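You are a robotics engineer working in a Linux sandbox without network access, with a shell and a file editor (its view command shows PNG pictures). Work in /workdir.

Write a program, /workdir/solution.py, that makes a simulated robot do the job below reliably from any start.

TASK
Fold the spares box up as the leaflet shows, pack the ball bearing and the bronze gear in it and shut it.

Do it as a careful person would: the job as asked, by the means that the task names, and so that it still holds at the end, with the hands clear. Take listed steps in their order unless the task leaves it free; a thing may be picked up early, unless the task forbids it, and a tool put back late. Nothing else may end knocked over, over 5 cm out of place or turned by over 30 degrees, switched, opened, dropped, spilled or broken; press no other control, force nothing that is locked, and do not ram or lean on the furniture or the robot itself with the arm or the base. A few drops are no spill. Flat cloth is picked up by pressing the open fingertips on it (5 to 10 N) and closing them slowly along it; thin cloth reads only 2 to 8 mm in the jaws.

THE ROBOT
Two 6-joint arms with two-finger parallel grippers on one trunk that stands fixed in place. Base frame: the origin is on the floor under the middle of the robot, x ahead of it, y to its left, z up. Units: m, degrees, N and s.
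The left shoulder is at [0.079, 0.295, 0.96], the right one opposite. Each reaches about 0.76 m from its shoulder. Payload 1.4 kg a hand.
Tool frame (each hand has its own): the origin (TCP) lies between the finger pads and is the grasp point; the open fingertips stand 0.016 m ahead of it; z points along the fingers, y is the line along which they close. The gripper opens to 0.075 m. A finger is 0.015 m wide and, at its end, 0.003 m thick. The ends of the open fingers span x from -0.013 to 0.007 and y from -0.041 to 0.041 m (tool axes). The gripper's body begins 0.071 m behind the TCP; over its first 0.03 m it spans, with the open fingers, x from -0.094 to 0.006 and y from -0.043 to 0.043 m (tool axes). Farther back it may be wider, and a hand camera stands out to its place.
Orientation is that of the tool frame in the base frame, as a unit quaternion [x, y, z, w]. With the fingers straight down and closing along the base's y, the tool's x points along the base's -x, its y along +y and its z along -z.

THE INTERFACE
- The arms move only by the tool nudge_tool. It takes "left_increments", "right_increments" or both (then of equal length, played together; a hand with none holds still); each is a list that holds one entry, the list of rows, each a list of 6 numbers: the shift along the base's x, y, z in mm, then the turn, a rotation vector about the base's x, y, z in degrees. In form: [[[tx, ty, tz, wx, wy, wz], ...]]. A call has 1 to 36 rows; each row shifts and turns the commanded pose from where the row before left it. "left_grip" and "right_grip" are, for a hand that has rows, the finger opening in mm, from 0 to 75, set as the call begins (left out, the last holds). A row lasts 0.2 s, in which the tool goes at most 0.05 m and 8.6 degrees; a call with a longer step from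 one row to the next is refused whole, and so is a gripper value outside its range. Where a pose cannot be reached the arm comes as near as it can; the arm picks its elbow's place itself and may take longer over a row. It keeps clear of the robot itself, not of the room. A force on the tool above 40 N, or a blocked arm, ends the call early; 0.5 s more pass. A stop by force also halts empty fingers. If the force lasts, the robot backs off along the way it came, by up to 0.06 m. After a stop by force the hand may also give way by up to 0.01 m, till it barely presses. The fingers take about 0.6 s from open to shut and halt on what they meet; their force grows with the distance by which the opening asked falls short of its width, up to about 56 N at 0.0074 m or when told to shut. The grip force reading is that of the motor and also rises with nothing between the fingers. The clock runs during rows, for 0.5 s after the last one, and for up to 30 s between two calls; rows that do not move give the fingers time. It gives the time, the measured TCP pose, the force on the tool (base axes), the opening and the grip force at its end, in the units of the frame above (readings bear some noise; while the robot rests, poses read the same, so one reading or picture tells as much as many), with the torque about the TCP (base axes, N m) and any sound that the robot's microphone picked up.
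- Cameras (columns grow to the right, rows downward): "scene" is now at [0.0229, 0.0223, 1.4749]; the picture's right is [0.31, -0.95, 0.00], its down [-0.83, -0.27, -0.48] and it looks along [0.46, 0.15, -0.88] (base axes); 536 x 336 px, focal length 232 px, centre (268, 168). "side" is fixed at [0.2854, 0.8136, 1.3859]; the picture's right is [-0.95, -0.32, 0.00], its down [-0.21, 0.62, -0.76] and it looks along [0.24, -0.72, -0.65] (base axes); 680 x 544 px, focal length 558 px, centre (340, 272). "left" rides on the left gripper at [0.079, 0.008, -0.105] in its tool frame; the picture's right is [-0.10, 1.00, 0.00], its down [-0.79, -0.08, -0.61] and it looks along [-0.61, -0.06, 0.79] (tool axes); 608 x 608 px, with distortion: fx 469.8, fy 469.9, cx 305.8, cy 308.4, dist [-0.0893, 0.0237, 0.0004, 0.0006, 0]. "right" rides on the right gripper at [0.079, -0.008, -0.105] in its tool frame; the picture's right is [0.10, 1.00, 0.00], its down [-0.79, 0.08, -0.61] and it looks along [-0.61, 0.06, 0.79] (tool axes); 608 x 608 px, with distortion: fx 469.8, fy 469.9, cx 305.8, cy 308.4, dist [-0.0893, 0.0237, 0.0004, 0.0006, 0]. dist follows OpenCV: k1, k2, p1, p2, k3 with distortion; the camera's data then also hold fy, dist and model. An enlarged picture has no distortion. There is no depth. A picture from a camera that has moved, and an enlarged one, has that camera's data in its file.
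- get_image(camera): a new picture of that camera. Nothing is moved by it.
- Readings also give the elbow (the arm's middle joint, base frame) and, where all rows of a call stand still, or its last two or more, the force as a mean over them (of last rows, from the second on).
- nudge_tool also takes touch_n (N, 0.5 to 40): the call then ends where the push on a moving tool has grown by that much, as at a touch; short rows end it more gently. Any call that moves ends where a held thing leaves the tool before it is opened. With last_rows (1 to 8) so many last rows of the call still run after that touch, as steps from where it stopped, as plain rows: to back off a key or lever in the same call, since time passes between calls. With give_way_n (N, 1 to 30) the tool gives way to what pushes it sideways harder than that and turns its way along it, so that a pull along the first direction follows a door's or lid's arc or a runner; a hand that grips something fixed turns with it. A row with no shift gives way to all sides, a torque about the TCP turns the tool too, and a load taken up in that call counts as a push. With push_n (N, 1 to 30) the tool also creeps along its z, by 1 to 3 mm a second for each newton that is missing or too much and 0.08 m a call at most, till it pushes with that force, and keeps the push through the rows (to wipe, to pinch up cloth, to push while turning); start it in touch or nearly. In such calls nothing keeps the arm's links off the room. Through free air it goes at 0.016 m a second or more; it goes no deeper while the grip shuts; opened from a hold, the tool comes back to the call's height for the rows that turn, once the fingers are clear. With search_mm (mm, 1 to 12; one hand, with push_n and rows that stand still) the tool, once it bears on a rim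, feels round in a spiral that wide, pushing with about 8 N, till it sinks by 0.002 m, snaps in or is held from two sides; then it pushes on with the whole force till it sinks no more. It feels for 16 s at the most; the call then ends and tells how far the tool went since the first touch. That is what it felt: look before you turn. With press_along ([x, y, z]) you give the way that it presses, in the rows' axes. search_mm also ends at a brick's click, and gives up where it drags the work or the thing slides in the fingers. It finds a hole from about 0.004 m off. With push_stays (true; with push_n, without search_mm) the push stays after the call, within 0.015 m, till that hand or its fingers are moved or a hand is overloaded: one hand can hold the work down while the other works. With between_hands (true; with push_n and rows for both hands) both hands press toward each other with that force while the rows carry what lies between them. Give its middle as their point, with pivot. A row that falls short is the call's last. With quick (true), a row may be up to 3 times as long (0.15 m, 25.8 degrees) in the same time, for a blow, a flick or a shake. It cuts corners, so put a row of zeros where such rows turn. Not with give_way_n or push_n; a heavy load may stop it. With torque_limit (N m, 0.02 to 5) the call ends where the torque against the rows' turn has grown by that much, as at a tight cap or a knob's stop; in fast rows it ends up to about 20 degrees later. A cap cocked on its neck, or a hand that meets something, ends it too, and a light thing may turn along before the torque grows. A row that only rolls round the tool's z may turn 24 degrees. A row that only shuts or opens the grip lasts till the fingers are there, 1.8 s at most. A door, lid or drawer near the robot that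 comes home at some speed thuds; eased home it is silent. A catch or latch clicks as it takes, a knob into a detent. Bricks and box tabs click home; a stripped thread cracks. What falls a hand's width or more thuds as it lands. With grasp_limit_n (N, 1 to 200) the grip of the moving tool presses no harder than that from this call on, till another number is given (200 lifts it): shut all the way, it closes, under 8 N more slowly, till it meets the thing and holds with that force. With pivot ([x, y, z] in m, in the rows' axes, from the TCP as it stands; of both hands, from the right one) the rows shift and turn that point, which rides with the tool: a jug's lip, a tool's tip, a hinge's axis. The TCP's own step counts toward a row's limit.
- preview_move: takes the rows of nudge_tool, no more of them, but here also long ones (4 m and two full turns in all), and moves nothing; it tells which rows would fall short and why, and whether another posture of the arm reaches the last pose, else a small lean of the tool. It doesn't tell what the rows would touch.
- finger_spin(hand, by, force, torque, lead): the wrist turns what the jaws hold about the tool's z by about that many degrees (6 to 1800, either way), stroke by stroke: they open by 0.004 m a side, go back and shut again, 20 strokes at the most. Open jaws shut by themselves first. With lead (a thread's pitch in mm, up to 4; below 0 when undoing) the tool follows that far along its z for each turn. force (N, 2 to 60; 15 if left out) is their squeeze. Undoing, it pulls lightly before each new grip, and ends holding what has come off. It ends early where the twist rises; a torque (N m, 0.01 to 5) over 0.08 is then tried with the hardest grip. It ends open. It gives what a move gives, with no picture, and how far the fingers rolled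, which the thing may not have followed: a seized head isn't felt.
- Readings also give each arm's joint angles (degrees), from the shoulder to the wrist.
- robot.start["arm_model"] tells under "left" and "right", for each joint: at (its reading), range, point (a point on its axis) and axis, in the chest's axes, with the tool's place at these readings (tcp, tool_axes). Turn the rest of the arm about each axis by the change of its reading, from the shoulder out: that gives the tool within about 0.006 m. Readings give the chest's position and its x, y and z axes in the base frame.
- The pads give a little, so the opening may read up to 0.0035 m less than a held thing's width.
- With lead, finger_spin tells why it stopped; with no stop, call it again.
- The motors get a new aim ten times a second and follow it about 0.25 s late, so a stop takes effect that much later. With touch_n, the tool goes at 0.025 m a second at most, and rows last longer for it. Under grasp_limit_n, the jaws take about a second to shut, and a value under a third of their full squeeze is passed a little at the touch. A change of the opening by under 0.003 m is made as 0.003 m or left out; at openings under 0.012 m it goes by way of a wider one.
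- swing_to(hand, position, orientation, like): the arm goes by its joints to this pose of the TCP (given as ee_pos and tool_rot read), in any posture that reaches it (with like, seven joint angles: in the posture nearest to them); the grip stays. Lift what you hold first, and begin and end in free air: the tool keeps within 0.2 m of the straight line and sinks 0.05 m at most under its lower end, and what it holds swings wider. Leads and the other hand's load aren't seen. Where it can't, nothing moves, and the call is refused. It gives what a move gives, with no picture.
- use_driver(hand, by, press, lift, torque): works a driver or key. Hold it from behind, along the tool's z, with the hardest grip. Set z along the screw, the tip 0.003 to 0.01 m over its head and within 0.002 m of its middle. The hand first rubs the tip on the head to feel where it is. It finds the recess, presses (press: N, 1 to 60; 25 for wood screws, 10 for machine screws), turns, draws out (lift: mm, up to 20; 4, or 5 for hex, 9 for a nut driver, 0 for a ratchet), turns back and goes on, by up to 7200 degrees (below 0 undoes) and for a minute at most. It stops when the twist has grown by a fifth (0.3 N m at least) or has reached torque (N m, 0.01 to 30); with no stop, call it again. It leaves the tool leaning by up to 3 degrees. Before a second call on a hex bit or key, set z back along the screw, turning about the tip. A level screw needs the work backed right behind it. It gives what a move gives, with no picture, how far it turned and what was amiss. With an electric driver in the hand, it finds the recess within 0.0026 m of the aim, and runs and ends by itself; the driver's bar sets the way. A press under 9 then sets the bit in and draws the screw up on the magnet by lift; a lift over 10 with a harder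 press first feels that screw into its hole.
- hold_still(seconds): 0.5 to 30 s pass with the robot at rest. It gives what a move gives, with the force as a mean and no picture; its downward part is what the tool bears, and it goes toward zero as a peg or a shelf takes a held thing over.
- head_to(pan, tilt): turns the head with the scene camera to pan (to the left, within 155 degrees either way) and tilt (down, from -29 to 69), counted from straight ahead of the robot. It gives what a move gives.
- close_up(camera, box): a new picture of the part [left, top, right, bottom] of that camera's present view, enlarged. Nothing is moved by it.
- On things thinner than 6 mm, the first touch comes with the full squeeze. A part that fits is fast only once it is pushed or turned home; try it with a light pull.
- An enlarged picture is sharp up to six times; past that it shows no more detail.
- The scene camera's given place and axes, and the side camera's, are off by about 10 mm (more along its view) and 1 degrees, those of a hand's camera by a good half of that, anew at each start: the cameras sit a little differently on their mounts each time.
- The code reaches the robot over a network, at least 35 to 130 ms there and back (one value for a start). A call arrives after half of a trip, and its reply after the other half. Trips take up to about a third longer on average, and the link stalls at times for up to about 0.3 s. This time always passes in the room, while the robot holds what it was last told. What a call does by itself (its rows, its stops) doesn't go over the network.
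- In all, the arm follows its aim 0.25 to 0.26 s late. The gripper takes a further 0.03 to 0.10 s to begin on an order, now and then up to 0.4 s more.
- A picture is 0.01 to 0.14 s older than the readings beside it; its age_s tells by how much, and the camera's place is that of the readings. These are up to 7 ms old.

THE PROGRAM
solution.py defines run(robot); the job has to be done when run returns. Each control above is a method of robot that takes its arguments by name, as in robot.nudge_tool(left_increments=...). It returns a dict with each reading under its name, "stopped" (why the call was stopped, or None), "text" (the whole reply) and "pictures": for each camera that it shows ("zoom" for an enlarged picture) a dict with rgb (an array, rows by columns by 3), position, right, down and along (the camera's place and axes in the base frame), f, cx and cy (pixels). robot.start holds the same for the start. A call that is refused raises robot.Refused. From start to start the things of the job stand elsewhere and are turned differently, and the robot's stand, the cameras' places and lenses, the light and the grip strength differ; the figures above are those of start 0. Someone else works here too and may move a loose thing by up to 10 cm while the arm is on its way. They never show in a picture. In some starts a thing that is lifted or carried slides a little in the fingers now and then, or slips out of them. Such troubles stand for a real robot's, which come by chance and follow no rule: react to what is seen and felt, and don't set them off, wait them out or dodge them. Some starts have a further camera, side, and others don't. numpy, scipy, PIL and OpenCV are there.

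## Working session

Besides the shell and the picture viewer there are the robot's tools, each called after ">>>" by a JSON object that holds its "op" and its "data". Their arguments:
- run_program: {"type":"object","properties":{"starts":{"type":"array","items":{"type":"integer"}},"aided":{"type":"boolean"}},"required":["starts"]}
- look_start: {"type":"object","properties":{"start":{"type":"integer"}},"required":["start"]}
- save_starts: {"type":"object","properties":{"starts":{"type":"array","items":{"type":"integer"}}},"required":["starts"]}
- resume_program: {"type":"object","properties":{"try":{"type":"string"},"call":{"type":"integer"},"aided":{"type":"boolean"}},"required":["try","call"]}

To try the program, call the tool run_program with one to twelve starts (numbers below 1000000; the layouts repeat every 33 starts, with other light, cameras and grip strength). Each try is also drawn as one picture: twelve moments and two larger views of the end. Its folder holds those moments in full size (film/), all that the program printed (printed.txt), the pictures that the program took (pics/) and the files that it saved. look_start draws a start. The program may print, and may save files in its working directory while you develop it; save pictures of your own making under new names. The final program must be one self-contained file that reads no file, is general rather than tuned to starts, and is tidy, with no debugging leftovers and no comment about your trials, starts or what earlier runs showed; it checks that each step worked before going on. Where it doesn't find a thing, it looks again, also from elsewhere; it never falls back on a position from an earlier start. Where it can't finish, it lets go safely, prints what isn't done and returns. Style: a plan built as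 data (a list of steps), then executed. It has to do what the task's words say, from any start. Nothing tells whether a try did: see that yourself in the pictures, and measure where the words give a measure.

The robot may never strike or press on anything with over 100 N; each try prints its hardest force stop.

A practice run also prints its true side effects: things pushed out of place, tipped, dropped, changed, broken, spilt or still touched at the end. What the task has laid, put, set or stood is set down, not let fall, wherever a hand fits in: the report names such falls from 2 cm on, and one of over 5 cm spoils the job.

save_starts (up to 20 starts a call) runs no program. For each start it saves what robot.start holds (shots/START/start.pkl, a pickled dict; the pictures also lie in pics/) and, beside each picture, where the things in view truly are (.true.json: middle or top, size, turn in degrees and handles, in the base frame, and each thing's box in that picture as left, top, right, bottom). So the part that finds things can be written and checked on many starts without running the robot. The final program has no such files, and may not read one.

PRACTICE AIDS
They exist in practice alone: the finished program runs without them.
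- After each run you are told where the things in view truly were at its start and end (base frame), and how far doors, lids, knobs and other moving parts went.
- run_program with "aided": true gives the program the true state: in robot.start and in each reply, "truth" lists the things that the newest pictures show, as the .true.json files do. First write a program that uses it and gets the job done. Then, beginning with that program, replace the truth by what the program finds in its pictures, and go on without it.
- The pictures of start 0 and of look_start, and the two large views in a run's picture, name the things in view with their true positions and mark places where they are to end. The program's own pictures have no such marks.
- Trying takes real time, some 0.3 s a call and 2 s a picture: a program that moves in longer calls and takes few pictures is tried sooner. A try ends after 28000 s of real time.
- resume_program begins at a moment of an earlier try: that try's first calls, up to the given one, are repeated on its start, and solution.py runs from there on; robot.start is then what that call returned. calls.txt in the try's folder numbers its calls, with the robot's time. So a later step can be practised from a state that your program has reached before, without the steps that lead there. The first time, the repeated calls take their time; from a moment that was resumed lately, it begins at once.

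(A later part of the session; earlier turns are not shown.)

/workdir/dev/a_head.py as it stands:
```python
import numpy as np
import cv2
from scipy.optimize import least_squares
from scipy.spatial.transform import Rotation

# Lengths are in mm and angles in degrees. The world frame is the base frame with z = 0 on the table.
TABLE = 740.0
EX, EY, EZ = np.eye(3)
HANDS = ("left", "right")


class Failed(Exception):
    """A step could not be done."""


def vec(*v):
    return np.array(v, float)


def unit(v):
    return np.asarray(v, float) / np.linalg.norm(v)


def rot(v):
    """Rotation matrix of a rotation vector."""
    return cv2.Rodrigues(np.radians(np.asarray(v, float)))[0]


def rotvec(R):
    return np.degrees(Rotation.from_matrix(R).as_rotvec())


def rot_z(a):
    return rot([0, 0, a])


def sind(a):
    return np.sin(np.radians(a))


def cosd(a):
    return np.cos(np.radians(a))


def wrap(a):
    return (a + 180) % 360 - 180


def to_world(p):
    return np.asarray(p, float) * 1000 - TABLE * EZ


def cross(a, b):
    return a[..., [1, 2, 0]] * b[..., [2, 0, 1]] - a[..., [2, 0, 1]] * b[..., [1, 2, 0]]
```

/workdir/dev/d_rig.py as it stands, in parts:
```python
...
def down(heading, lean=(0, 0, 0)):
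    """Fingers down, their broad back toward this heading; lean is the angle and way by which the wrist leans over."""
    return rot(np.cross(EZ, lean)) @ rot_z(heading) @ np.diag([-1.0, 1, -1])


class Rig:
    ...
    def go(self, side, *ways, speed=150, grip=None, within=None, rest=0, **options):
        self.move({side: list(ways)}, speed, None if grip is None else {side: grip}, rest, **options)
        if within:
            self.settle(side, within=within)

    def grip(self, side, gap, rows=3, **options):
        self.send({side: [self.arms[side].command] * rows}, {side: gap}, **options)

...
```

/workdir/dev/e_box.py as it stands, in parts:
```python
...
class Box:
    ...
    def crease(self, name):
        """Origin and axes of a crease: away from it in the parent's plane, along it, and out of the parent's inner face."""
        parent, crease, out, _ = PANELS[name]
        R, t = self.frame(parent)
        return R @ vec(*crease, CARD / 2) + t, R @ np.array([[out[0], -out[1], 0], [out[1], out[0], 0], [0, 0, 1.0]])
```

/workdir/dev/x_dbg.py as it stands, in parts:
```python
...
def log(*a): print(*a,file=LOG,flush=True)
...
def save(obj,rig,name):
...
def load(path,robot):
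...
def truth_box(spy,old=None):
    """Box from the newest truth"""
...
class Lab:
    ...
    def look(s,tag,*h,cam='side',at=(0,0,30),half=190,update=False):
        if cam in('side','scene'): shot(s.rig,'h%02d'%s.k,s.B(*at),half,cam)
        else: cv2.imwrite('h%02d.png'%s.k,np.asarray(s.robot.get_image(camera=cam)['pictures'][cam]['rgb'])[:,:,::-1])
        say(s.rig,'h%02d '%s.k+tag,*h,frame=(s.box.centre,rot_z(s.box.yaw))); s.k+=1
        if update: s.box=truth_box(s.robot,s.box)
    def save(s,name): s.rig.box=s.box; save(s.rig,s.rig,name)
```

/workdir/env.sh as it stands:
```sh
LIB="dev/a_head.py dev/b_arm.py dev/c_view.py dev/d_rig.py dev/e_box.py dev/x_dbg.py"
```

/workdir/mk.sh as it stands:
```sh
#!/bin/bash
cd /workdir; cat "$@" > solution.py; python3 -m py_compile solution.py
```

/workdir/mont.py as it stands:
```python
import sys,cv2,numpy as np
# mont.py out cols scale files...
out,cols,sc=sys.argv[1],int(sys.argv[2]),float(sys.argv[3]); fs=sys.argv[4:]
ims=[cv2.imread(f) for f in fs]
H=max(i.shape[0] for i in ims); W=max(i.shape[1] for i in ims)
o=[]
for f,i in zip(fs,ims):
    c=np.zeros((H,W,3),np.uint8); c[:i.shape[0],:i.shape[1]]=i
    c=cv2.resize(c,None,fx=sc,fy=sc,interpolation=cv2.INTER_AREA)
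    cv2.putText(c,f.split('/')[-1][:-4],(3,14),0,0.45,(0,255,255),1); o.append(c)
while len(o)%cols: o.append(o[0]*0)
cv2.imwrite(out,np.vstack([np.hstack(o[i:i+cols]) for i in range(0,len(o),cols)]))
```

>>> {"op": "resume_program", "data": {"try": "012_start6", "call": 56, "aided": true}}

```text
start 6: the program crashed; ended at 139 s after 28 calls; force stops 1, the hardest at 40 N; side effects: none; picture: runs/017_start6/film.png
truly, at the start (base frame, m): spares box middle [0.448, 0.044, 0.741], turned -16.0 degrees; ball bearing middle [0.58, -0.178, 0.749], turned -97.0 degrees; spares box inside top [0.449, 0.046, 0.743], turned -16.0 degrees; bronze gear middle [0.361, -0.182, 0.748], turned 30.0 degrees; spares box left side middle [0.353, 0.072, 0.741], turned to 0.0 degrees (shut 90.0, open 0.0); spares box left back ear middle [0.382, 0.167, 0.741], turned to 0.0 degrees (shut 90.0, open 0.0); spares box inner wall middle [0.406, -0.101, 0.741], turned to 0.0 degrees (shut 90.0, open 0.0); spares box left front ear middle [0.325, -0.026, 0.741], turned to -0.0 degrees (shut 90.0, open 0.0); spares box wall top middle [0.413, -0.076, 0.741], turned to -0.0 degrees (shut 90.0, open 0.0); spares box front wall middle [0.42, -0.051, 0.741], turned to -0.0 degrees (shut 90.0, open 0.0); spares box back wall middle [0.477, 0.139, 0.741], turned to -0.0 degrees (shut 90.0, open 0.0); spares box left lid wing middle [0.419, 0.257, 0.741], turned to 0.0 degrees (shut 90.0, open 0.0); spares box right front ear middle [0.515, -0.082, 0.741], turned to -0.0 degrees (shut 90.0, open 0.0); spares box lid middle [0.503, 0.229, 0.741], turned to 0.0 degrees (shut 90.0, open 0.0); spares box right side middle [0.544, 0.016, 0.741], turned to 0.0 degrees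 (shut 90.0, open 0.0); spares box right back ear middle [0.571, 0.111, 0.741], turned to 0.0 degrees (shut 90.0, open 0.0)
truly, at the end (base frame, m): spares box middle [0.409, 0.123, 0.741], turned -19.0 degrees; ball bearing middle [0.58, -0.178, 0.749], turned -97.0 degrees; spares box inside top [0.41, 0.125, 0.743], turned -19.0 degrees; bronze gear middle [0.361, -0.182, 0.748], turned 30.0 degrees; spares box left side middle [0.317, 0.155, 0.749], turned to 19.7 degrees (shut 90.0, open 0.0); spares box left back ear middle [0.349, 0.248, 0.749], turned to 0.4 degrees (shut 90.0, open 0.0); spares box left front ear middle [0.284, 0.058, 0.749], turned to -0.0 degrees (shut 90.0, open 0.0); spares box front wall middle [0.377, 0.029, 0.742], turned to 0.4 degrees (shut 90.0, open 0.0); spares box back wall middle [0.441, 0.217, 0.742], turned to 0.0 degrees (shut 90.0, open 0.0); spares box wall top middle [0.369, 0.005, 0.742], turned to -0.0 degrees (shut 90.0, open 0.0); spares box inner wall middle [0.361, -0.019, 0.742], turned to -0.0 degrees (shut 90.0, open 0.0); spares box right side middle [0.503, 0.092, 0.742], turned to 0.4 degrees (shut 90.0, open 0.0); spares box left lid wing middle [0.388, 0.338, 0.742], turned to 0.1 degrees (shut 90.0, open 0.0); spares box lid middle [0.471, 0.306, 0.742], turned to -0.0 degrees (shut 90.0, open 0.0); spares box right back ear middle [0.535, 0.185, 0.742], turned to 0.2 degrees (shut 90.0, open 0.0); spares box right front ear middle [0.47, -0.005, 0.742], turned to 0.2 degrees (shut 90.0, open 0.0)
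truly, parts that move: spares box left side turns from 90 (shut) to 0 (open) degrees: 0 at the start, 0 to 37.4 on the way, 19.7 at the end; spares box left back ear turns from 90 (shut) to 0 (open) degrees: 0 at the start, 0 to 0.4 on the way, 0.4 at the end; spares box inner wall turns from 90 (shut) to 0 (open) degrees: 0 at the start, 0 to 0 on the way, -0 at the end; spares box left front ear turns from 90 (shut) to 0 (open) degrees: -0 at the start, -0 to -0 on the way, -0 at the end; spares box wall top turns from 90 (shut) to 0 (open) degrees: -0 at the start, -0 to -0 on the way, -0 at the end; spares box front wall turns from 90 (shut) to 0 (open) degrees: -0 at the start, -0 to 0.4 on the way, 0.4 at the end; spares box back wall turns from 90 (shut) to 0 (open) degrees: -0 at the start, -0 to 0.2 on the way, 0 at the end; spares box left lid wing turns from 90 (shut) to 0 (open) degrees: 0 at the start, 0 to 0.1 on the way, 0.1 at the end
Traceback (most recent call last):
  File "solution.py", line 658, in run
    rig.go(h,pose(-3,75,f=0),pose(-3,75),speed=50)
    ~~~~~~^^^^^^^^^^^^^^^^^^^^^^^^^^^^^^^^^^^^^^^^
  File "solution.py", line 451, in go
    self.move({side: list(ways)}, speed, None if grip is None else {side: grip}, rest, **options)
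    ~~~~~~~~~^^^^^^^^^^^^^^^^^^^^^^^^^^^^^^^^^^^^^^^^^^^^^^^^^^^^^^^^^^^^^^^^^^^^^^^^^^^^^^^^^^^^
  File "solution.py", line 430, in move
    self.send(commands, grips, **options)
    ~~~~~~~~~^^^^^^^^^^^^^^^^^^^^^^^^^^^^
  File "solution.py", line 396, in send
    raise Failed("a move was stopped: " + str(reply["stopped"]))
<run_path>.Failed: a move was stopped: stopped in row 4 (left hand): the force on the tool passed its limit at 40 N (the readings are from after the stop); the commanded pose is now the measured one
```

```bash
cd /workdir; ./L
```

```text
/workdir/runs/017_start6
 60 101.6 h00 dragged L p[-59.1  79.9   6.7] e[17.5 -8.1  2.7] F[ 2.7 -2.6  6. ] g74.9 box [411, 122, 1] -19.0
 62 103.5 h01 off L p[-0.7 14.2 36.5] e[ 0.9 -1.5 -0.2] F[-1.1 -0.9 -1.3] g74.9 box [409, 123, 1] -19.0
== saved drag at call 62
 66 113.2 h02 squeeze L p[-91.7  -2.5   0.3] e[-5.4 -2.5 -0.9] F[-6.1 -0.7 27.6] g67.3 box [408, 124, 1] -19.0
 68 115.2 h03 roll 7 L p[-88.7  -2.4   8. ] e[-4.4 -2.4  1.1] F[-4.9  0.6 27.9] g66.5 box [408, 124, 1] -19.0 LS 16
 70 117.3 h04 roll 14 L p[-86.6  -2.4  11.7] e[-3.4 -2.4  1.1] F[-4.7  0.9 28.3] g65.0 box [408, 124, 1] -19.0 LS 27
 72 119.9 h05 open L p[-90.9  -2.2  14.4] e[-2.1 -2.2  2.3] F[ 1.2 -0.3  5.9] g74.9 box [408, 124, 1] -19.0 LS 8
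 76 126.8 h06 squeeze L p[-93.1  -2.   -0.3] e[-6.7 -2.  -1.5] F[-5.   1.  27.6] g67.3 box [405, 125, 1] -19.0 LS 8
 78 129.6 h07 roll 11 L p[-87.6  -2.   10.2] e[-3.6 -2.   1.1] F[-4.1  1.1 27.8] g65.0 box [405, 125, 1] -19.0 LS 30
 80 133.4 h08 roll 22 L p[-94.1  -2.7  12.6] e[-13.   -2.7  -2. ] F[-3.7  0.2 23.5] g41.4 box [408, 124, 1] -19.0 LS 37
 82 136.1 h09 open L p[-108.    -2.2   22. ] e[-20.8  -2.2   4.9] F[-0.8  0.5  7.4] g74.5 box [409, 123, 1] -19.0 LS 20
   ## STOPPED stopped in row 4 (left hand): the force on the tool passed its limit at 40 N (the readings are from after the stop); the commanded pose is now the measured one
```

```bash
cd /workdir; tail -8 runs/017_start6/calls.txt; ls runs/017_start6/film; python3 mont.py /tmp/m.png 3 0.6 runs/017_start6/h0[4789].png runs/017_start6/film/1[01]*
```

```text
77 129.6 s nudge_tool
78 129.7 s get_image
79 133.4 s nudge_tool
80 133.5 s get_image
81 136.1 s nudge_tool
82 136.1 s get_image
83 138.1 s nudge_tool
84 139.4 s nudge_tool
00_91s.png
01_96s.png
02_96s.png
03_102s.png
04_108s.png
05_115s.png
06_115s.png
07_122s.png
08_130s.png
09_138s.png
10_138s.png
11_139s.png
```

View /tmp/m.png

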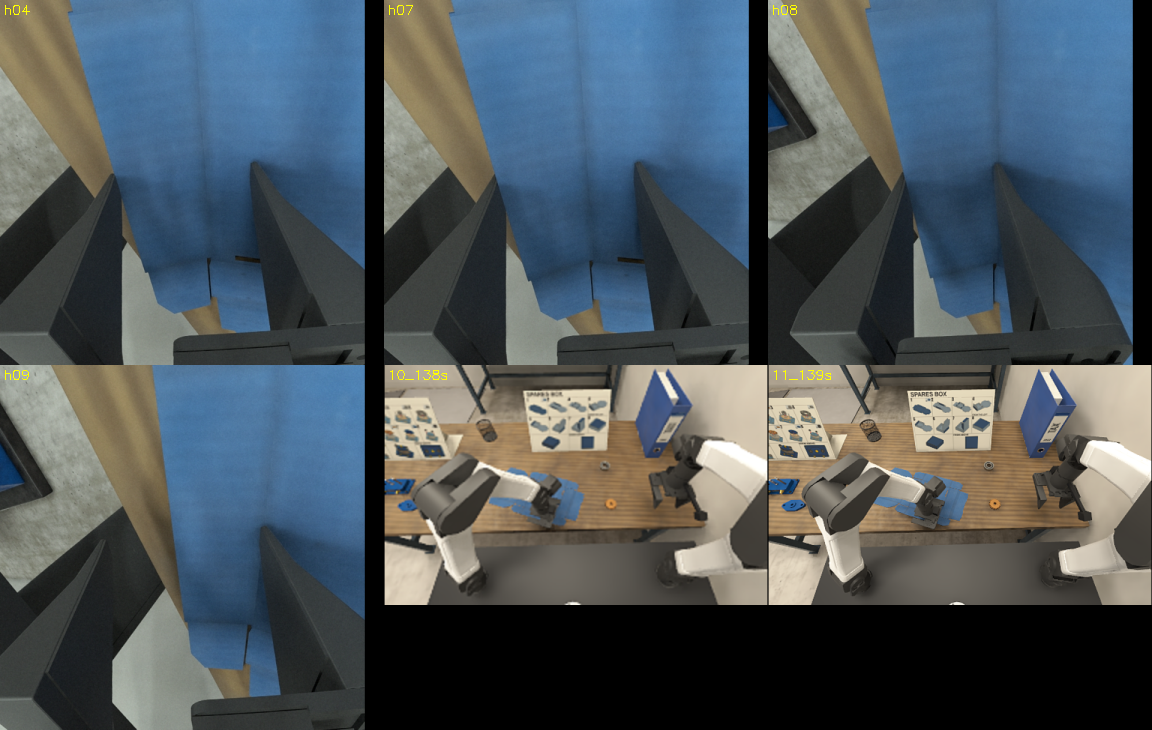

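```bash
cd /workdir; cat > dev/f4.py <<'E'
def run(robot):
    L=Lab(robot,'017_start6/drag'); rig=L.rig; B,D,look=L.B,L.D,L.look; h='left'; arm=rig.arms[h]
    o,C=L.box.crease('left side')
    def pose(roll,gap,ax=-24,f=25,z=1.5,fx=0):
        R=C@rot([0,-roll,0])@down(90); y=R[:,1]*np.sign(R[:,1]@C[:,0])
        return o+C@vec(ax,0,z)+y*gap/2,R,-f*EZ-fx*C[:,0]
    def land():
        rig.go(h,pose(-3,75,f=0,z=40),pose(-3,75,f=0,z=6),grip=75,within=1.5)
        rig.go(h,pose(-3,75,f=0,z=1),pose(-3,75),speed=12)
    land()
    rig.go(h,pose(-3,68),grip=0,grasp_limit_n=12,rest=4); look('squeeze',h,cam=h)
    for r,g in ((10,66),(20,64),(30,61),(38,57)):
        rig.go(h,pose(r,g),speed=20,rest=1); look('roll %d'%r,h,cam=h)
    rig.go(h,pose(38,75,f=8),grip=75,rest=2); look('open',h,cam=h,update=True); o,C=L.box.crease('left side')
    land()
    rig.go(h,pose(-3,58),grip=0,grasp_limit_n=10,rest=4); look('squeeze',h,cam=h)
    for r in (5,12,20):
        rig.go(h,pose(r,max(25,arm.gap-8)),speed=20,rest=2); look('roll %d'%r,h,cam=h)
    rig.go(h,pose(20,50,f=8),grip=50,rest=2); look('open',h,cam=h)
    rig.go(h,pose(0,50,f=0,z=5),pose(0,50,f=0,z=70)); look('off',h,update=True); L.robot.hold_still(seconds=20); look('later',h); L.save('s')
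E
. env.sh; ./mk.sh $LIB dev/f4.py
```

```text
(no output)
```

>>> {"op": "resume_program", "data": {"try": "017_start6", "call": 62, "aided": true}}

```text
start 6: the program crashed; ended at 114 s after 4 calls; force stops 1, the hardest at 40 N; side effects: spares box is still touched; picture: runs/018_start6/film.png
truly, at the start (base frame, m): spares box middle [0.448, 0.044, 0.741], turned -16.0 degrees; ball bearing middle [0.58, -0.178, 0.749], turned -97.0 degrees; spares box inside top [0.449, 0.046, 0.743], turned -16.0 degrees; bronze gear middle [0.361, -0.182, 0.748], turned 30.0 degrees; spares box left side middle [0.353, 0.072, 0.741], turned to 0.0 degrees (shut 90.0, open 0.0); spares box left back ear middle [0.382, 0.167, 0.741], turned to 0.0 degrees (shut 90.0, open 0.0); spares box inner wall middle [0.406, -0.101, 0.741], turned to 0.0 degrees (shut 90.0, open 0.0); spares box left front ear middle [0.325, -0.026, 0.741], turned to -0.0 degrees (shut 90.0, open 0.0); spares box wall top middle [0.413, -0.076, 0.741], turned to -0.0 degrees (shut 90.0, open 0.0); spares box front wall middle [0.42, -0.051, 0.741], turned to -0.0 degrees (shut 90.0, open 0.0); spares box back wall middle [0.477, 0.139, 0.741], turned to -0.0 degrees (shut 90.0, open 0.0); spares box left lid wing middle [0.419, 0.257, 0.741], turned to 0.0 degrees (shut 90.0, open 0.0); spares box right front ear middle [0.515, -0.082, 0.741], turned to -0.0 degrees (shut 90.0, open 0.0); spares box lid middle [0.503, 0.229, 0.741], turned to 0.0 degrees (shut 90.0, open 0.0); spares box right side middle [0.544, 0.016, 0.741], turned to 0.0 degrees (shut 90.0, open 0.0); spares box right back ear middle [0.571, 0.111, 0.741], turned to 0.0 degrees (shut 90.0, open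 0.0)
truly, at the end (base frame, m): spares box middle [0.408, 0.124, 0.741], turned -19.0 degrees; ball bearing middle [0.58, -0.178, 0.749], turned -97.0 degrees; spares box inside top [0.408, 0.125, 0.743], turned -19.0 degrees; bronze gear middle [0.361, -0.182, 0.748], turned 30.0 degrees; spares box left side middle [0.314, 0.156, 0.742], turned to 0.2 degrees (shut 90.0, open 0.0); spares box left back ear middle [0.347, 0.249, 0.742], turned to 0.3 degrees (shut 90.0, open 0.0); spares box left front ear middle [0.281, 0.06, 0.742], turned to -0.0 degrees (shut 90.0, open 0.0); spares box front wall middle [0.375, 0.03, 0.742], turned to 0.2 degrees (shut 90.0, open 0.0); spares box back wall middle [0.44, 0.217, 0.742], turned to 0.0 degrees (shut 90.0, open 0.0); spares box wall top middle [0.367, 0.005, 0.742], turned to -0.0 degrees (shut 90.0, open 0.0); spares box inner wall middle [0.358, -0.019, 0.742], turned to -0.0 degrees (shut 90.0, open 0.0); spares box right side middle [0.502, 0.091, 0.742], turned to 0.2 degrees (shut 90.0, open 0.0); spares box left lid wing middle [0.388, 0.338, 0.742], turned to 0.0 degrees (shut 90.0, open 0.0); spares box right back ear middle [0.534, 0.184, 0.742], turned to 0.2 degrees (shut 90.0, open 0.0); spares box right front ear middle [0.468, -0.005, 0.742], turned to 0.0 degrees (shut 90.0, open 0.0); spares box lid middle [0.471, 0.306, 0.742], turned to -0.1 degrees (shut 90.0, open 0.0)
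truly, parts that move: spares box left side turns from 90 (shut) to 0 (open) degrees: 0 at the start, 0 to 0.2 on the way, 0.2 at the end; spares box left back ear turns from 90 (shut) to 0 (open) degrees: 0 at the start, 0 to 0.3 on the way, 0.3 at the end; spares box inner wall turns from 90 (shut) to 0 (open) degrees: 0 at the start, 0 to 0 on the way, -0 at the end; spares box left front ear turns from 90 (shut) to 0 (open) degrees: -0 at the start, -0 to -0 on the way, -0 at the end; spares box wall top turns from 90 (shut) to 0 (open) degrees: -0 at the start, -0 to -0 on the way, -0 at the end; spares box front wall turns from 90 (shut) to 0 (open) degrees: -0 at the start, -0 to 0.2 on the way, 0.2 at the end; spares box back wall turns from 90 (shut) to 0 (open) degrees: -0 at the start, -0 to -0 on the way, 0 at the end; spares box left lid wing turns from 90 (shut) to 0 (open) degrees: 0 at the start, 0 to 0 on the way, 0 at the end
Traceback (most recent call last):
  File "solution.py", line 655, in run
    rig.go(h,pose(-3,68),grip=0,grasp_limit_n=12,rest=4); look('squeeze',h,cam=h)
    ~~~~~~^^^^^^^^^^^^^^^^^^^^^^^^^^^^^^^^^^^^^^^^^^^^^^
  File "solution.py", line 451, in go
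    self.move({side: list(ways)}, speed, None if grip is None else {side: grip}, rest, **options)
    ~~~~~~~~~^^^^^^^^^^^^^^^^^^^^^^^^^^^^^^^^^^^^^^^^^^^^^^^^^^^^^^^^^^^^^^^^^^^^^^^^^^^^^^^^^^^^
  File "solution.py", line 430, in move
    self.send(commands, grips, **options)
    ~~~~~~~~~^^^^^^^^^^^^^^^^^^^^^^^^^^^^
  File "solution.py", line 396, in send
    raise Failed("a move was stopped: " + str(reply["stopped"]))
<run_path>.Failed: a move was stopped: stopped in row 2 (left hand): the force on the tool passed its limit at 40 N (the readings are from after the stop); the commanded pose is now the measured one
```

```bash
cd /workdir; ./L
```

```text
/workdir/runs/018_start6
   ## STOPPED stopped in row 2 (left hand): the force on the tool passed its limit at 40 N (the readings are from after the stop); the commanded pose is now the measured one
```

```bash
cd /workdir; sed -i "s/f=25,/f=20,/; s/    rig.go(h,pose(-3,68),grip=0,grasp_limit_n=12,rest=4); look('squeeze',h,cam=h)/    look('landed',h,cam=h); rig.go(h,pose(-3,68),grip=0,grasp_limit_n=5,rest=4); look('touch',h,cam=h); rig.grip(h,0,2,grasp_limit_n=12); look('squeeze',h,cam=h)/; s/pose(-3,58),grip=0,grasp_limit_n=10/pose(-3,58),grip=0,grasp_limit_n=7.5/" dev/f4.py
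. env.sh; ./mk.sh $LIB dev/f4.py
```

```text
(no output)
```

>>> {"op": "resume_program", "data": {"try": "017_start6", "call": 62, "aided": true}}

```text
start 6: the program crashed; ended at 123 s after 14 calls; force stops 0; side effects: spares box is still touched; picture: runs/019_start6/film.png
truly, at the start (base frame, m): spares box middle [0.448, 0.044, 0.741], turned -16.0 degrees; ball bearing middle [0.58, -0.178, 0.749], turned -97.0 degrees; spares box inside top [0.449, 0.046, 0.743], turned -16.0 degrees; bronze gear middle [0.361, -0.182, 0.748], turned 30.0 degrees; spares box left side middle [0.353, 0.072, 0.741], turned to 0.0 degrees (shut 90.0, open 0.0); spares box left back ear middle [0.382, 0.167, 0.741], turned to 0.0 degrees (shut 90.0, open 0.0); spares box inner wall middle [0.406, -0.101, 0.741], turned to 0.0 degrees (shut 90.0, open 0.0); spares box left front ear middle [0.325, -0.026, 0.741], turned to -0.0 degrees (shut 90.0, open 0.0); spares box wall top middle [0.413, -0.076, 0.741], turned to -0.0 degrees (shut 90.0, open 0.0); spares box front wall middle [0.42, -0.051, 0.741], turned to -0.0 degrees (shut 90.0, open 0.0); spares box back wall middle [0.477, 0.139, 0.741], turned to -0.0 degrees (shut 90.0, open 0.0); spares box left lid wing middle [0.419, 0.257, 0.741], turned to 0.0 degrees (shut 90.0, open 0.0); spares box right front ear middle [0.515, -0.082, 0.741], turned to -0.0 degrees (shut 90.0, open 0.0); spares box lid middle [0.503, 0.229, 0.741], turned to 0.0 degrees (shut 90.0, open 0.0); spares box right side middle [0.544, 0.016, 0.741], turned to 0.0 degrees (shut 90.0, open 0.0); spares box right back ear middle [0.571, 0.111, 0.741], turned to 0.0 degrees (shut 90.0, open 0.0)
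truly, at the end (base frame, m): spares box middle [0.403, 0.123, 0.741], turned -20.0 degrees; ball bearing middle [0.58, -0.178, 0.749], turned -97.0 degrees; spares box inside top [0.404, 0.125, 0.743], turned -20.0 degrees; bronze gear middle [0.361, -0.182, 0.748], turned 30.0 degrees; spares box left side middle [0.31, 0.156, 0.742], turned to 0.8 degrees (shut 90.0, open 0.0); spares box front wall middle [0.37, 0.03, 0.742], turned to 0.1 degrees (shut 90.0, open 0.0); spares box back wall middle [0.437, 0.217, 0.741], turned to 0.1 degrees (shut 90.0, open 0.0); spares box left back ear middle [0.343, 0.249, 0.742], turned to 0.2 degrees (shut 90.0, open 0.0); spares box left front ear middle [0.276, 0.06, 0.742], turned to 0.0 degrees (shut 90.0, open 0.0); spares box wall top middle [0.361, 0.005, 0.742], turned to -0.0 degrees (shut 90.0, open 0.0); spares box right side middle [0.497, 0.09, 0.742], turned to 0.2 degrees (shut 90.0, open 0.0); spares box inner wall middle [0.353, -0.019, 0.742], turned to -0.0 degrees (shut 90.0, open 0.0); spares box right back ear middle [0.53, 0.183, 0.742], turned to 0.2 degrees (shut 90.0, open 0.0); spares box right front ear middle [0.462, -0.006, 0.742], turned to 0.0 degrees (shut 90.0, open 0.0); spares box lid middle [0.468, 0.305, 0.742], turned to -0.1 degrees (shut 90.0, open 0.0); spares box left lid wing middle [0.385, 0.338, 0.742], turned to 0.0 degrees (shut 90.0, open 0.0)
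truly, parts that move: spares box left side turns from 90 (shut) to 0 (open) degrees: 0 at the start, 0 to 0.8 on the way, 0.8 at the end; spares box left back ear turns from 90 (shut) to 0 (open) degrees: 0 at the start, 0 to 0.2 on the way, 0.2 at the end; spares box inner wall turns from 90 (shut) to 0 (open) degrees: 0 at the start, 0 to 0 on the way, -0 at the end; spares box left front ear turns from 90 (shut) to 0 (open) degrees: -0 at the start, -0 to -0 on the way, 0 at the end; spares box wall top turns from 90 (shut) to 0 (open) degrees: -0 at the start, -0 to -0 on the way, -0 at the end; spares box front wall turns from 90 (shut) to 0 (open) degrees: -0 at the start, -0 to 0.2 on the way, 0.1 at the end; spares box back wall turns from 90 (shut) to 0 (open) degrees: -0 at the start, -0 to 0.1 on the way, 0.1 at the end; spares box left lid wing turns from 90 (shut) to 0 (open) degrees: 0 at the start, 0 to 0 on the way, 0 at the end
Traceback (most recent call last):
  File "solution.py", line 657, in run
    rig.go(h,pose(r,g),speed=20,rest=1); look('roll %d'%r,h,cam=h)
    ~~~~~~^^^^^^^^^^^^^^^^^^^^^^^^^^^^^
  File "solution.py", line 451, in go
    self.move({side: list(ways)}, speed, None if grip is None else {side: grip}, rest, **options)
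    ~~~~~~~~~^^^^^^^^^^^^^^^^^^^^^^^^^^^^^^^^^^^^^^^^^^^^^^^^^^^^^^^^^^^^^^^^^^^^^^^^^^^^^^^^^^^^
  File "solution.py", line 422, in move
    raise Failed(f"the {side} hand cannot reach {np.round(p1)} {np.round(q)}")
<run_path>.Failed: the left hand cannot reach [339. 148.  21.] [ 33.  64.  66.  88.  84. -83.]
```

```bash
cd /workdir; ./L
```

```text
/workdir/runs/019_start6
 66 112.6 h00 landed L p[-91.8  -2.6   3. ] e[-1.9 -2.6  1.9] F[ 1.2 -2.4 19. ] g74.9 box [409, 123, 1] -19.0
 68 115.3 h01 touch L p[-90.3  -2.6   2.6] e[-4.  -2.6  1.4] F[-6.1  0.5 25.1] g66.1 box [408, 123, 1] -19.0
 70 116.4 h02 squeeze L p[-90.3  -2.6   2.6] e[-3.9 -2.6  1.4] F[-5.3  0.5 24.6] g65.7 box [408, 123, 1] -19.0
 72 119.3 h03 roll 10 L p[-74.3  -3.5   6.2] e[10.6 -3.5 -2.5] F[-0.2  1.  18.5] g31.9 box [407, 123, 1] -19.0 LS 1
 74 121.2 h04 roll 20 L p[-59.9  -4.4   3.7] e[ 22.5  -4.4 -10.2] F[ 0.6  0.9 16. ] g0.0 box [403, 123, 1] -20.0 LS 1
 76 123.0 h05 roll 30 L p[-58.8  -4.2   3.3] e[ 20.   -4.2 -15. ] F[-0.5  0.6 17. ] g0.0 box [403, 123, 1] -20.0 LS 1
```

```bash
cd /workdir; python3 - <<'E'
import cv2,numpy as np
t=[]
for f in ['runs/017_start6/h02.png','runs/019_start6/h00.png','runs/019_start6/h02.png']:
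    im=cv2.imread(f)[220:380,130:500]; t.append(cv2.resize(im,None,fx=2.5,fy=2.5,interpolation=cv2.INTER_CUBIC))
cv2.imwrite('/tmp/m.png',np.vstack(t))
E
ls runs/019_start6/pics | head; python3 - <<'E'
import json,glob
for d in ('017','019'):
    for f in sorted(glob.glob(f'/workdir/runs/{d}_start6/pics/*left.json'))[:4]:
        j=json.load(open(f)); print(f[-30:],j['position'],j['right'])
E
```

```text
081_zoom.json
081_zoom.png
086_left.json
086_left.png
088_left.json
088_left.png
091_left.json
091_left.png
093_left.json
093_left.png
/017_start6/pics/084_left.json [0.3586, 0.2137, 0.8662] [0.8754, -0.4828, 0.025]
/017_start6/pics/087_left.json [0.3815, 0.2056, 0.87] [0.8654, -0.4801, -0.1435]
/017_start6/pics/089_left.json [0.3977, 0.2006, 0.8685] [0.8411, -0.4719, -0.264]
/017_start6/pics/091_left.json [0.3914, 0.2025, 0.8715] [0.8471, -0.4695, -0.249]
/019_start6/pics/086_left.json [0.357, 0.216, 0.8681] [0.8796, -0.4738, 0.0438]
/019_start6/pics/088_left.json [0.3599, 0.2147, 0.8678] [0.8799, -0.4744, 0.0283]
/019_start6/pics/091_left.json [0.36, 0.2146, 0.8678] [0.8799, -0.4743, 0.028]
/019_start6/pics/093_left.json [0.3958, 0.2021, 0.8667] [0.867, -0.4766, -0.1453]
```

View /tmp/m.png

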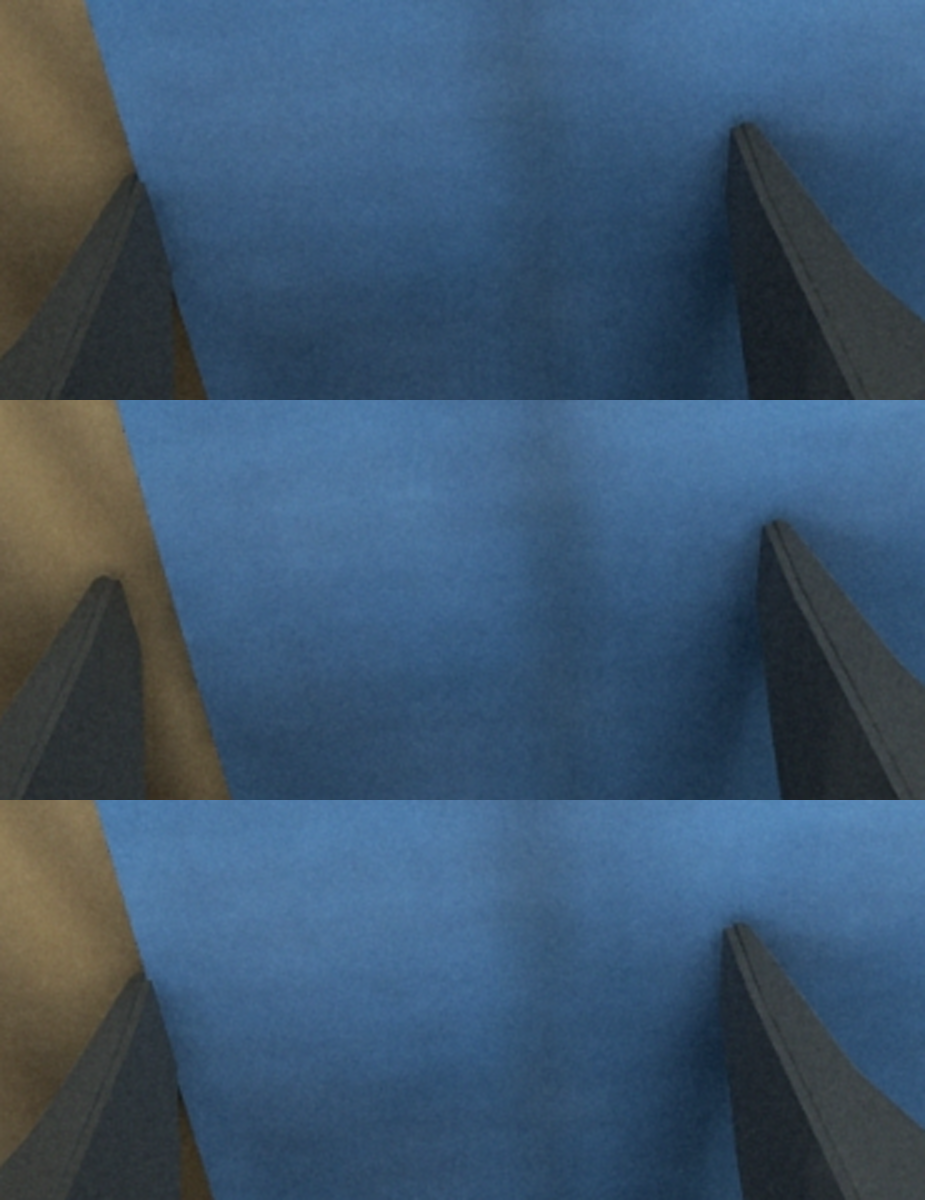

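```bash
cd /workdir; cat > dev/f5.py <<'E'
def run(robot):
    L=Lab(robot,'017_start6/drag'); rig=L.rig; robot=L.robot; h='left'; arm=rig.arms[h]
    for wall,sgn,r0,fz,S1,S2,lean in [(w,s,*p) for p in [(-3,20,5,12,0),(-5,20,5,12,0),(-7,20,5,12,0),(-5,20,12,12,0),(-5,15,7.5,7.5,0),(-5,20,5,12,10),(-5,20,5,12,-10),(-5,20,7.5,18,0)] for w,s in(('left side',90),('right side',-90))]:
        o,C=L.box.crease(wall)
        def pose(roll,gap,ax=-24,f=fz,z=1.5,fx=0):
            R=C@rot([0,-roll,0])@down(sgn,vec(0,-lean*np.sign(sgn),0)); y=R[:,1]*np.sign(R[:,1]@C[:,0])
            return o+C@vec(ax,-40*np.sign(sgn),z)+y*gap/2,R,-f*EZ-fx*C[:,0]
        def st():
            p,R=arm.pose(); y=R[:,1]*np.sign(R[:,1]@C[:,0]); a,b=[C.T@(p+s*y*arm.gap/2-o)+[0,0,1.5] for s in(-1,1)]
            return 'A%.1f,%.1f B%.1f,%.1f F%.0f,%.0f'%(a[0],a[2],b[0],b[2],-(C.T@arm.force)[0],arm.force[2])
        out=[]
        try:
            z0=1.5+max(0,75*sind(-r0)-3)+0.1*abs(lean)
            rig.go(h,pose(r0,75,f=0,z=25),pose(r0,75,f=0,z=z0+4),grip=75,within=1.5)
            rig.go(h,pose(r0,75,f=0,z=z0-1),pose(r0,75),speed=12); out.append(st())
            rig.go(h,pose(r0,68),grip=0,grasp_limit_n=S1,rest=4)
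            if S2!=S1: rig.grip(h,0,2,grasp_limit_n=S2)
            out.append(st())
            rig.go(h,pose(1,67),pose(5,67),speed=20,rest=1); out.append(st())
            robot.get_image(camera=h); th=robot.T['spares box '+wall]['now']
            rig.go(h,pose(5,75,f=3),grip=75)
        except Failed as e: th=-1; log(e)
        rig.go(h,(arm.pose()[0]+30*EZ,arm.pose()[1]),grip=75); robot.get_image(camera='side'); L.box=truth_box(robot,L.box)
        log(wall[0],r0,fz,S1,S2,lean,'th %.1f'%th,' | '.join(out),L.box.centre[:2],'%.1f rest %.1f'%(L.box.yaw,L.box.angles[wall]))
E
. env.sh; ./mk.sh $LIB dev/f5.py
```

```text
(no output)
```

>>> {"op": "resume_program", "data": {"try": "017_start6", "call": 62, "aided": true}}

```text
start 6: the program ran to its end; ended at 369 s after 169 calls; force stops 1, the hardest at 40 N; side effects: none; picture: runs/020_start6/film.png
truly, at the start (base frame, m): spares box middle [0.448, 0.044, 0.741], turned -16.0 degrees; ball bearing middle [0.58, -0.178, 0.749], turned -97.0 degrees; spares box inside top [0.449, 0.046, 0.743], turned -16.0 degrees; bronze gear middle [0.361, -0.182, 0.748], turned 30.0 degrees; spares box left side middle [0.353, 0.072, 0.741], turned to 0.0 degrees (shut 90.0, open 0.0); spares box left back ear middle [0.382, 0.167, 0.741], turned to 0.0 degrees (shut 90.0, open 0.0); spares box inner wall middle [0.406, -0.101, 0.741], turned to 0.0 degrees (shut 90.0, open 0.0); spares box left front ear middle [0.325, -0.026, 0.741], turned to -0.0 degrees (shut 90.0, open 0.0); spares box wall top middle [0.413, -0.076, 0.741], turned to -0.0 degrees (shut 90.0, open 0.0); spares box front wall middle [0.42, -0.051, 0.741], turned to -0.0 degrees (shut 90.0, open 0.0); spares box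 back wall middle [0.477, 0.139, 0.741], turned to -0.0 degrees (shut 90.0, open 0.0); spares box left lid wing middle [0.419, 0.257, 0.741], turned to 0.0 degrees (shut 90.0, open 0.0); spares box right front ear middle [0.515, -0.082, 0.741], turned to -0.0 degrees (shut 90.0, open 0.0); spares box lid middle [0.503, 0.229, 0.741], turned to 0.0 degrees (shut 90.0, open 0.0); spares box right side middle [0.544, 0.016, 0.741], turned to 0.0 degrees (shut 90.0, open 0.0); spares box right back ear middle [0.571, 0.111, 0.741], turned to 0.0 degrees (shut 90.0, open 0.0)
truly, at the end (base frame, m): spares box middle [0.366, 0.145, 0.741], turned -21.0 degrees; ball bearing middle [0.58, -0.178, 0.749], turned -97.0 degrees; spares box inside top [0.367, 0.147, 0.743], turned -21.0 degrees; bronze gear middle [0.361, -0.182, 0.748], turned 30.0 degrees; spares box right side middle [0.459, 0.109, 0.742], turned to 0.1 degrees (shut 90.0, open 0.0); spares box right back ear middle [0.494, 0.201, 0.742], turned to 0.3 degrees (shut 90.0, open 0.0); spares box back wall middle [0.402, 0.238, 0.742], turned to 0.0 degrees (shut 90.0, open 0.0); spares box right front ear middle [0.422, 0.014, 0.742], turned to 0.3 degrees (shut 90.0, open 0.0); spares box right lid wing middle [0.52, 0.296, 0.742], turned to 0.0 degrees (shut 90.0, open 0.0); spares box front wall middle [0.331, 0.052, 0.742], turned to 0.4 degrees (shut 90.0, open 0.0); spares box lid middle [0.436, 0.325, 0.742], turned to -0.0 degrees (shut 90.0, open 0.0); spares box wall top middle [0.321, 0.028, 0.742], turned to -0.0 degrees (shut 90.0, open 0.0); spares box left side middle [0.274, 0.181, 0.742], turned to 0.2 degrees (shut 90.0, open 0.0); spares box left back ear middle [0.31, 0.273, 0.742],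 turned to 0.5 degrees (shut 90.0, open 0.0); spares box inner wall middle [0.312, 0.004, 0.742], turned to -0.0 degrees (shut 90.0, open 0.0); spares box left front ear middle [0.237, 0.086, 0.742], turned to 0.4 degrees (shut 90.0, open 0.0)
truly, parts that move: spares box left side turns from 90 (shut) to 0 (open) degrees: 0 at the start, 0 to 13.6 on the way, 0.2 at the end; spares box left back ear turns from 90 (shut) to 0 (open) degrees: 0 at the start, 0 to 0.5 on the way, 0.5 at the end; spares box inner wall turns from 90 (shut) to 0 (open) degrees: 0 at the start, 0 to 0 on the way, -0 at the end; spares box left front ear turns from 90 (shut) to 0 (open) degrees: -0 at the start, -0 to 0.4 on the way, 0.4 at the end; spares box wall top turns from 90 (shut) to 0 (open) degrees: -0 at the start, -0 to -0 on the way, -0 at the end; spares box front wall turns from 90 (shut) to 0 (open) degrees: -0 at the start, -0 to 0.5 on the way, 0.4 at the end; spares box back wall turns from 90 (shut) to 0 (open) degrees: -0 at the start, -0 to 0.3 on the way, 0 at the end; spares box left lid wing turns from 90 (shut) to 0 (open) degrees: 0 at the start, 0 to 0 on the way, 0 at the end
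```

```bash
cd /workdir; ./L
```

```text
/workdir/runs/020_start6
l -3 20 5 12 0 th 11.8 A-22.5,4.1 B52.3,0.5 F2,25 | A-20.2,3.7 B46.6,1.3 F-5,26 | A-20.9,3.6 B44.9,9.7 F-4,23 [408.9 123.4] -19.1 rest 0.2
r -3 20 5 12 0 th 11.5 A-24.5,1.8 B49.9,-2.3 F5,24 | A-17.1,1.5 B43.7,-1.0 F-4,16 | A-19.2,1.9 B40.9,7.3 F-5,16 [408.3 123.5] -19.2 rest 0.1
l -5 20 5 12 0 th 13.3 A-19.9,4.4 B54.4,-1.2 F1,29 | A-13.4,3.9 B47.8,1.0 F-2,24 | A-13.5,3.6 B45.8,10.6 F-5,23 [406.8 124.3] -19.2 rest 0.2
r -5 20 5 12 0 th 11.5 A-24.9,4.7 B49.3,-2.4 F7,25 | A-6.5,1.4 B44.4,-1.0 F-3,16 | A-9.9,1.6 B40.4,7.0 F-5,16 [403.7 125.9] -19.4 rest 0.1
l -7 20 5 12 0 th 13.3 A-17.8,4.9 B56.4,-2.1 F-0,31 | A-2.5,2.8 B49.5,0.3 F-4,28 | A-4.6,3.7 B46.7,10.6 F-5,26 [401.7 126.5] -19.4 rest 0.2
r -7 20 5 12 0 th 11.4 A-25.4,7.1 B48.1,-2.2 F4,26 | A1.5,1.4 B45.2,-1.3 F-1,16 | A-1.8,2.0 B39.7,7.2 F-5,15 [387.3 134.4] -20.2 rest 0.4
l -5 20 12 12 0 th 13.2 A-18.4,4.0 B56.0,-1.2 F0,29 | A-12.0,3.0 B48.3,0.4 F-3,26 | A-13.6,3.8 B45.7,10.6 F-6,24 [385.2 135.1] -20.3 rest 0.2
r -5 20 12 12 0 th 12.0 A-25.0,5.1 B48.8,-2.0 F5,26 | A-8.4,1.9 B45.1,-0.8 F-2,15 | A-12.0,1.9 B40.5,7.3 F-5,17 [383.6 136. ] -20.4 rest 0.1
l -5 15 7.5 7.5 0 th 0.3 A-22.9,7.2 B51.3,1.1 F2,27 | A-13.7,4.0 B49.7,0.9 F-3,23 | A-12.8,4.3 B21.7,7.0 F-1,17 [381.1 136.3] -20.6 rest 0.3
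r -5 15 7.5 7.5 0 th 11.6 A-23.8,5.8 B50.4,-1.0 F2,19 | A-7.0,2.7 B45.8,0.0 F-2,11 | A-9.2,2.9 B42.9,8.6 F-5,11 [378. 138.] -20.7 rest 0.1
l -5 20 5 12 10 th 13.3 A-18.1,4.1 B56.6,-0.7 F2,29 | A-10.2,2.8 B49.8,0.7 F-3,26 | A-12.8,4.6 B46.0,11.8 F-5,26 [375.5 139. ] -20.8 rest 0.2
r -5 20 5 12 10 th 11.6 A-24.8,5.8 B49.4,-1.0 F4,24 | A-5.8,2.9 B46.6,0.7 F-4,17 | A-10.2,2.6 B41.2,8.1 F-5,15 [375.4 139. ] -20.8 rest 0.1
   ## STOPPED stopped in row 2 (left hand): the force on the tool passed its limit at 40 N (the readings are from after the stop); the commanded pose is now the measured one
a move was stopped: stopped in row 2 (left hand): the force on the tool passed its limit at 40 N (the readings are from after the stop); the commanded pose is now the measured one
l -5 20 5 12 -10 th -1.0 A-18.7,4.7 B55.7,0.1 F1,31 [377.9 140. ] -20.7 rest 0.8
r -5 20 5 12 -10 th 10.8 A-25.4,6.2 B48.8,-0.6 F3,26 | A-7.8,2.6 B46.1,0.3 F-3,17 | A-11.5,1.8 B41.8,7.4 F-4,18 [376.4 140.4] -20.8 rest 0.1
l -5 20 7.5 18 0 th 13.6 A-16.8,3.0 B57.6,-1.6 F0,32 | A-11.2,2.2 B48.7,-0.3 F-3,27 | A-13.4,3.9 B45.6,10.4 F-5,25 [374.5 141.1] -20.8 rest 0.2
r -5 20 7.5 18 0 th 11.7 A-24.1,5.0 B50.1,-1.6 F4,26 | A-8.7,2.0 B44.4,-0.7 F-3,15 | A-5.6,2.5 B41.1,8.2 F-4,15 [366.3 144.9] -21.2 rest 0.1
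```

```bash
cd /workdir; cat > dev/f6.py <<'E'
def run(robot):
    L=Lab(robot,'017_start6/drag'); rig=L.rig; robot=L.robot; h='left'; arm=rig.arms[h]
    for wall,sgn,lean,top in (('left side',90,14,30),('right side',-90,10,35)):
      for stroke in range(4):
        o,C=L.box.crease(wall); th=L.box.angles[wall]
        def pose(roll,gap,ax=-24,f=18,z=2.5,fx=0):
            R=C@rot([0,-roll,0])@down(sgn,vec(0,-lean*np.sign(sgn),0)); y=R[:,1]*np.sign(R[:,1]@C[:,0])
            return o+C@vec(ax,-20*np.sign(sgn),z)+y*gap/2,R,-f*EZ-fx*C[:,0]
        def st():
            p,R=arm.pose(); y=R[:,1]*np.sign(R[:,1]@C[:,0]); a,b=[C.T@(p+s*y*arm.gap/2-o)+[0,0,1.5] for s in(-1,1)]
            robot.get_image(camera=h)
            return 'A%.1f,%.1f B%.1f,%.1f F%.0f,%.0f th%.0f'%(a[0],a[2],b[0],b[2],-(C.T@arm.force)[0],arm.force[2],robot.T['spares box '+wall]['now'])
        out=[]; r0=-4 if th<5 else -1
        reach=lambda th,roll: 24*cosd(roll)+45*cosd(th-roll)
        g0=min(75,reach(th,r0)+9)
        rig.go(h,pose(r0,g0,f=0,z=55),pose(r0,g0,f=0,z=8),grip=g0,within=1.5)
        rig.go(h,pose(r0,g0,f=0,z=3),pose(r0,g0,f=6),speed=12); out.append(st())
        rig.go(h,pose(r0,reach(th,r0),f=6),grip=0,grasp_limit_n=3,rest=4); out.append(st())
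        g=arm.gap
        rig.go(h,pose(r0,g)); rig.grip(h,0,2,grasp_limit_n=12); out.append(st())
        for r in np.linspace(r0,top if th<25 else 25,5)[1:]:
            rig.go(h,pose(r,max(arm.gap-3,20)),speed=20,rest=1); out.append(st())
        g=arm.gap
        rig.go(h,pose(r,g,f=3)); rig.go(h,pose(r,g+25,f=3),grip=min(75,g+25),rest=2); out.append(st())
        p,R=arm.pose(); rig.go(h,(p-R[:,2]*20,R),(p+60*EZ,pose(0,g)[1])); L.look('off',h,update=True)
        log(wall[0],' | '.join(out[:4])); log('     ',' | '.join(out[4:]))
        if L.box.angles[wall]>75: break
    L.robot.hold_still(seconds=20); L.look('later',h,update=True); L.save('s')
E
. env.sh; ./mk.sh $LIB dev/f6.py
```

```text
(no output)
```

>>> {"op": "resume_program", "data": {"try": "017_start6", "call": 62, "aided": true}}

```text
start 6: the program crashed; ended at 207 s after 88 calls; force stops 0; side effects: none; picture: runs/021_start6/film.png
truly, at the start (base frame, m): spares box middle [0.448, 0.044, 0.741], turned -16.0 degrees; ball bearing middle [0.58, -0.178, 0.749], turned -97.0 degrees; spares box inside top [0.449, 0.046, 0.743], turned -16.0 degrees; bronze gear middle [0.361, -0.182, 0.748], turned 30.0 degrees; spares box left side middle [0.353, 0.072, 0.741], turned to 0.0 degrees (shut 90.0, open 0.0); spares box left back ear middle [0.382, 0.167, 0.741], turned to 0.0 degrees (shut 90.0, open 0.0); spares box inner wall middle [0.406, -0.101, 0.741], turned to 0.0 degrees (shut 90.0, open 0.0); spares box left front ear middle [0.325, -0.026, 0.741], turned to -0.0 degrees (shut 90.0, open 0.0); spares box wall top middle [0.413, -0.076, 0.741], turned to -0.0 degrees (shut 90.0, open 0.0); spares box front wall middle [0.42, -0.051, 0.741], turned to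 -0.0 degrees (shut 90.0, open 0.0); spares box back wall middle [0.477, 0.139, 0.741], turned to -0.0 degrees (shut 90.0, open 0.0); spares box left lid wing middle [0.419, 0.257, 0.741], turned to 0.0 degrees (shut 90.0, open 0.0); spares box right front ear middle [0.515, -0.082, 0.741], turned to -0.0 degrees (shut 90.0, open 0.0); spares box lid middle [0.503, 0.229, 0.741], turned to 0.0 degrees (shut 90.0, open 0.0); spares box right side middle [0.544, 0.016, 0.741], turned to 0.0 degrees (shut 90.0, open 0.0); spares box right back ear middle [0.571, 0.111, 0.741], turned to 0.0 degrees (shut 90.0, open 0.0)
truly, at the end (base frame, m): spares box middle [0.482, 0.109, 0.741], turned -13.0 degrees; ball bearing middle [0.58, -0.178, 0.749], turned -97.0 degrees; spares box inside top [0.482, 0.11, 0.743], turned -13.0 degrees; bronze gear middle [0.361, -0.182, 0.748], turned 30.0 degrees; spares box left side middle [0.399, 0.128, 0.762], turned to 66.4 degrees (shut 90.0, open 0.0); spares box left back ear middle [0.421, 0.224, 0.762], turned to 0.2 degrees (shut 90.0, open 0.0); spares box left front ear middle [0.375, 0.029, 0.762], turned to -0.0 degrees (shut 90.0, open 0.0); spares box back wall middle [0.504, 0.205, 0.741], turned to 0.0 degrees (shut 90.0, open 0.0); spares box front wall middle [0.459, 0.012, 0.742], turned to 0.4 degrees (shut 90.0, open 0.0); spares box wall top middle [0.453, -0.013, 0.742], turned to -0.0 degrees (shut 90.0, open 0.0); spares box left lid wing middle [0.44, 0.32, 0.742], turned to 0.0 degrees (shut 90.0, open 0.0); spares box right side middle [0.578, 0.086, 0.742], turned to 0.3 degrees (shut 90.0, open 0.0); spares box inner wall middle [0.448, -0.038, 0.742], turned to 0.0 degrees (shut 90.0, open 0.0); spares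 box lid middle [0.526, 0.297, 0.741], turned to 0.0 degrees (shut 90.0, open 0.0); spares box right back ear middle [0.601, 0.182, 0.742], turned to 0.2 degrees (shut 90.0, open 0.0); spares box right front ear middle [0.555, -0.013, 0.742], turned to 0.3 degrees (shut 90.0, open 0.0)
truly, parts that move: spares box left side turns from 90 (shut) to 0 (open) degrees: 0 at the start, 0 to 117.6 on the way, 66.4 at the end; spares box left back ear turns from 90 (shut) to 0 (open) degrees: 0 at the start, 0 to 0.2 on the way, 0.2 at the end; spares box inner wall turns from 90 (shut) to 0 (open) degrees: 0 at the start, 0 to 0 on the way, 0 at the end; spares box left front ear turns from 90 (shut) to 0 (open) degrees: -0 at the start, -0 to -0 on the way, -0 at the end; spares box wall top turns from 90 (shut) to 0 (open) degrees: -0 at the start, -0 to -0 on the way, -0 at the end; spares box front wall turns from 90 (shut) to 0 (open) degrees: -0 at the start, -0 to 0.5 on the way, 0.4 at the end; spares box back wall turns from 90 (shut) to 0 (open) degrees: -0 at the start, -0 to 0.2 on the way, 0 at the end; spares box left lid wing turns from 90 (shut) to 0 (open) degrees: 0 at the start, 0 to 0.1 on the way, 0 at the end
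Traceback (most recent call last):
  File "solution.py", line 660, in run
    rig.go(h,pose(r0,g0,f=0,z=55),pose(r0,g0,f=0,z=8),grip=g0,within=1.5)
    ~~~~~~^^^^^^^^^^^^^^^^^^^^^^^^^^^^^^^^^^^^^^^^^^^^^^^^^^^^^^^^^^^^^^^
  File "solution.py", line 451, in go
    self.move({side: list(ways)}, speed, None if grip is None else {side: grip}, rest, **options)
    ~~~~~~~~~^^^^^^^^^^^^^^^^^^^^^^^^^^^^^^^^^^^^^^^^^^^^^^^^^^^^^^^^^^^^^^^^^^^^^^^^^^^^^^^^^^^^
  File "solution.py", line 422, in move
    raise Failed(f"the {side} hand cannot reach {np.round(p1)} {np.round(q)}")
<run_path>.Failed: the left hand cannot reach [574. 108.  54.] [ 23.  85.   2.  88.  81. -84.]
```

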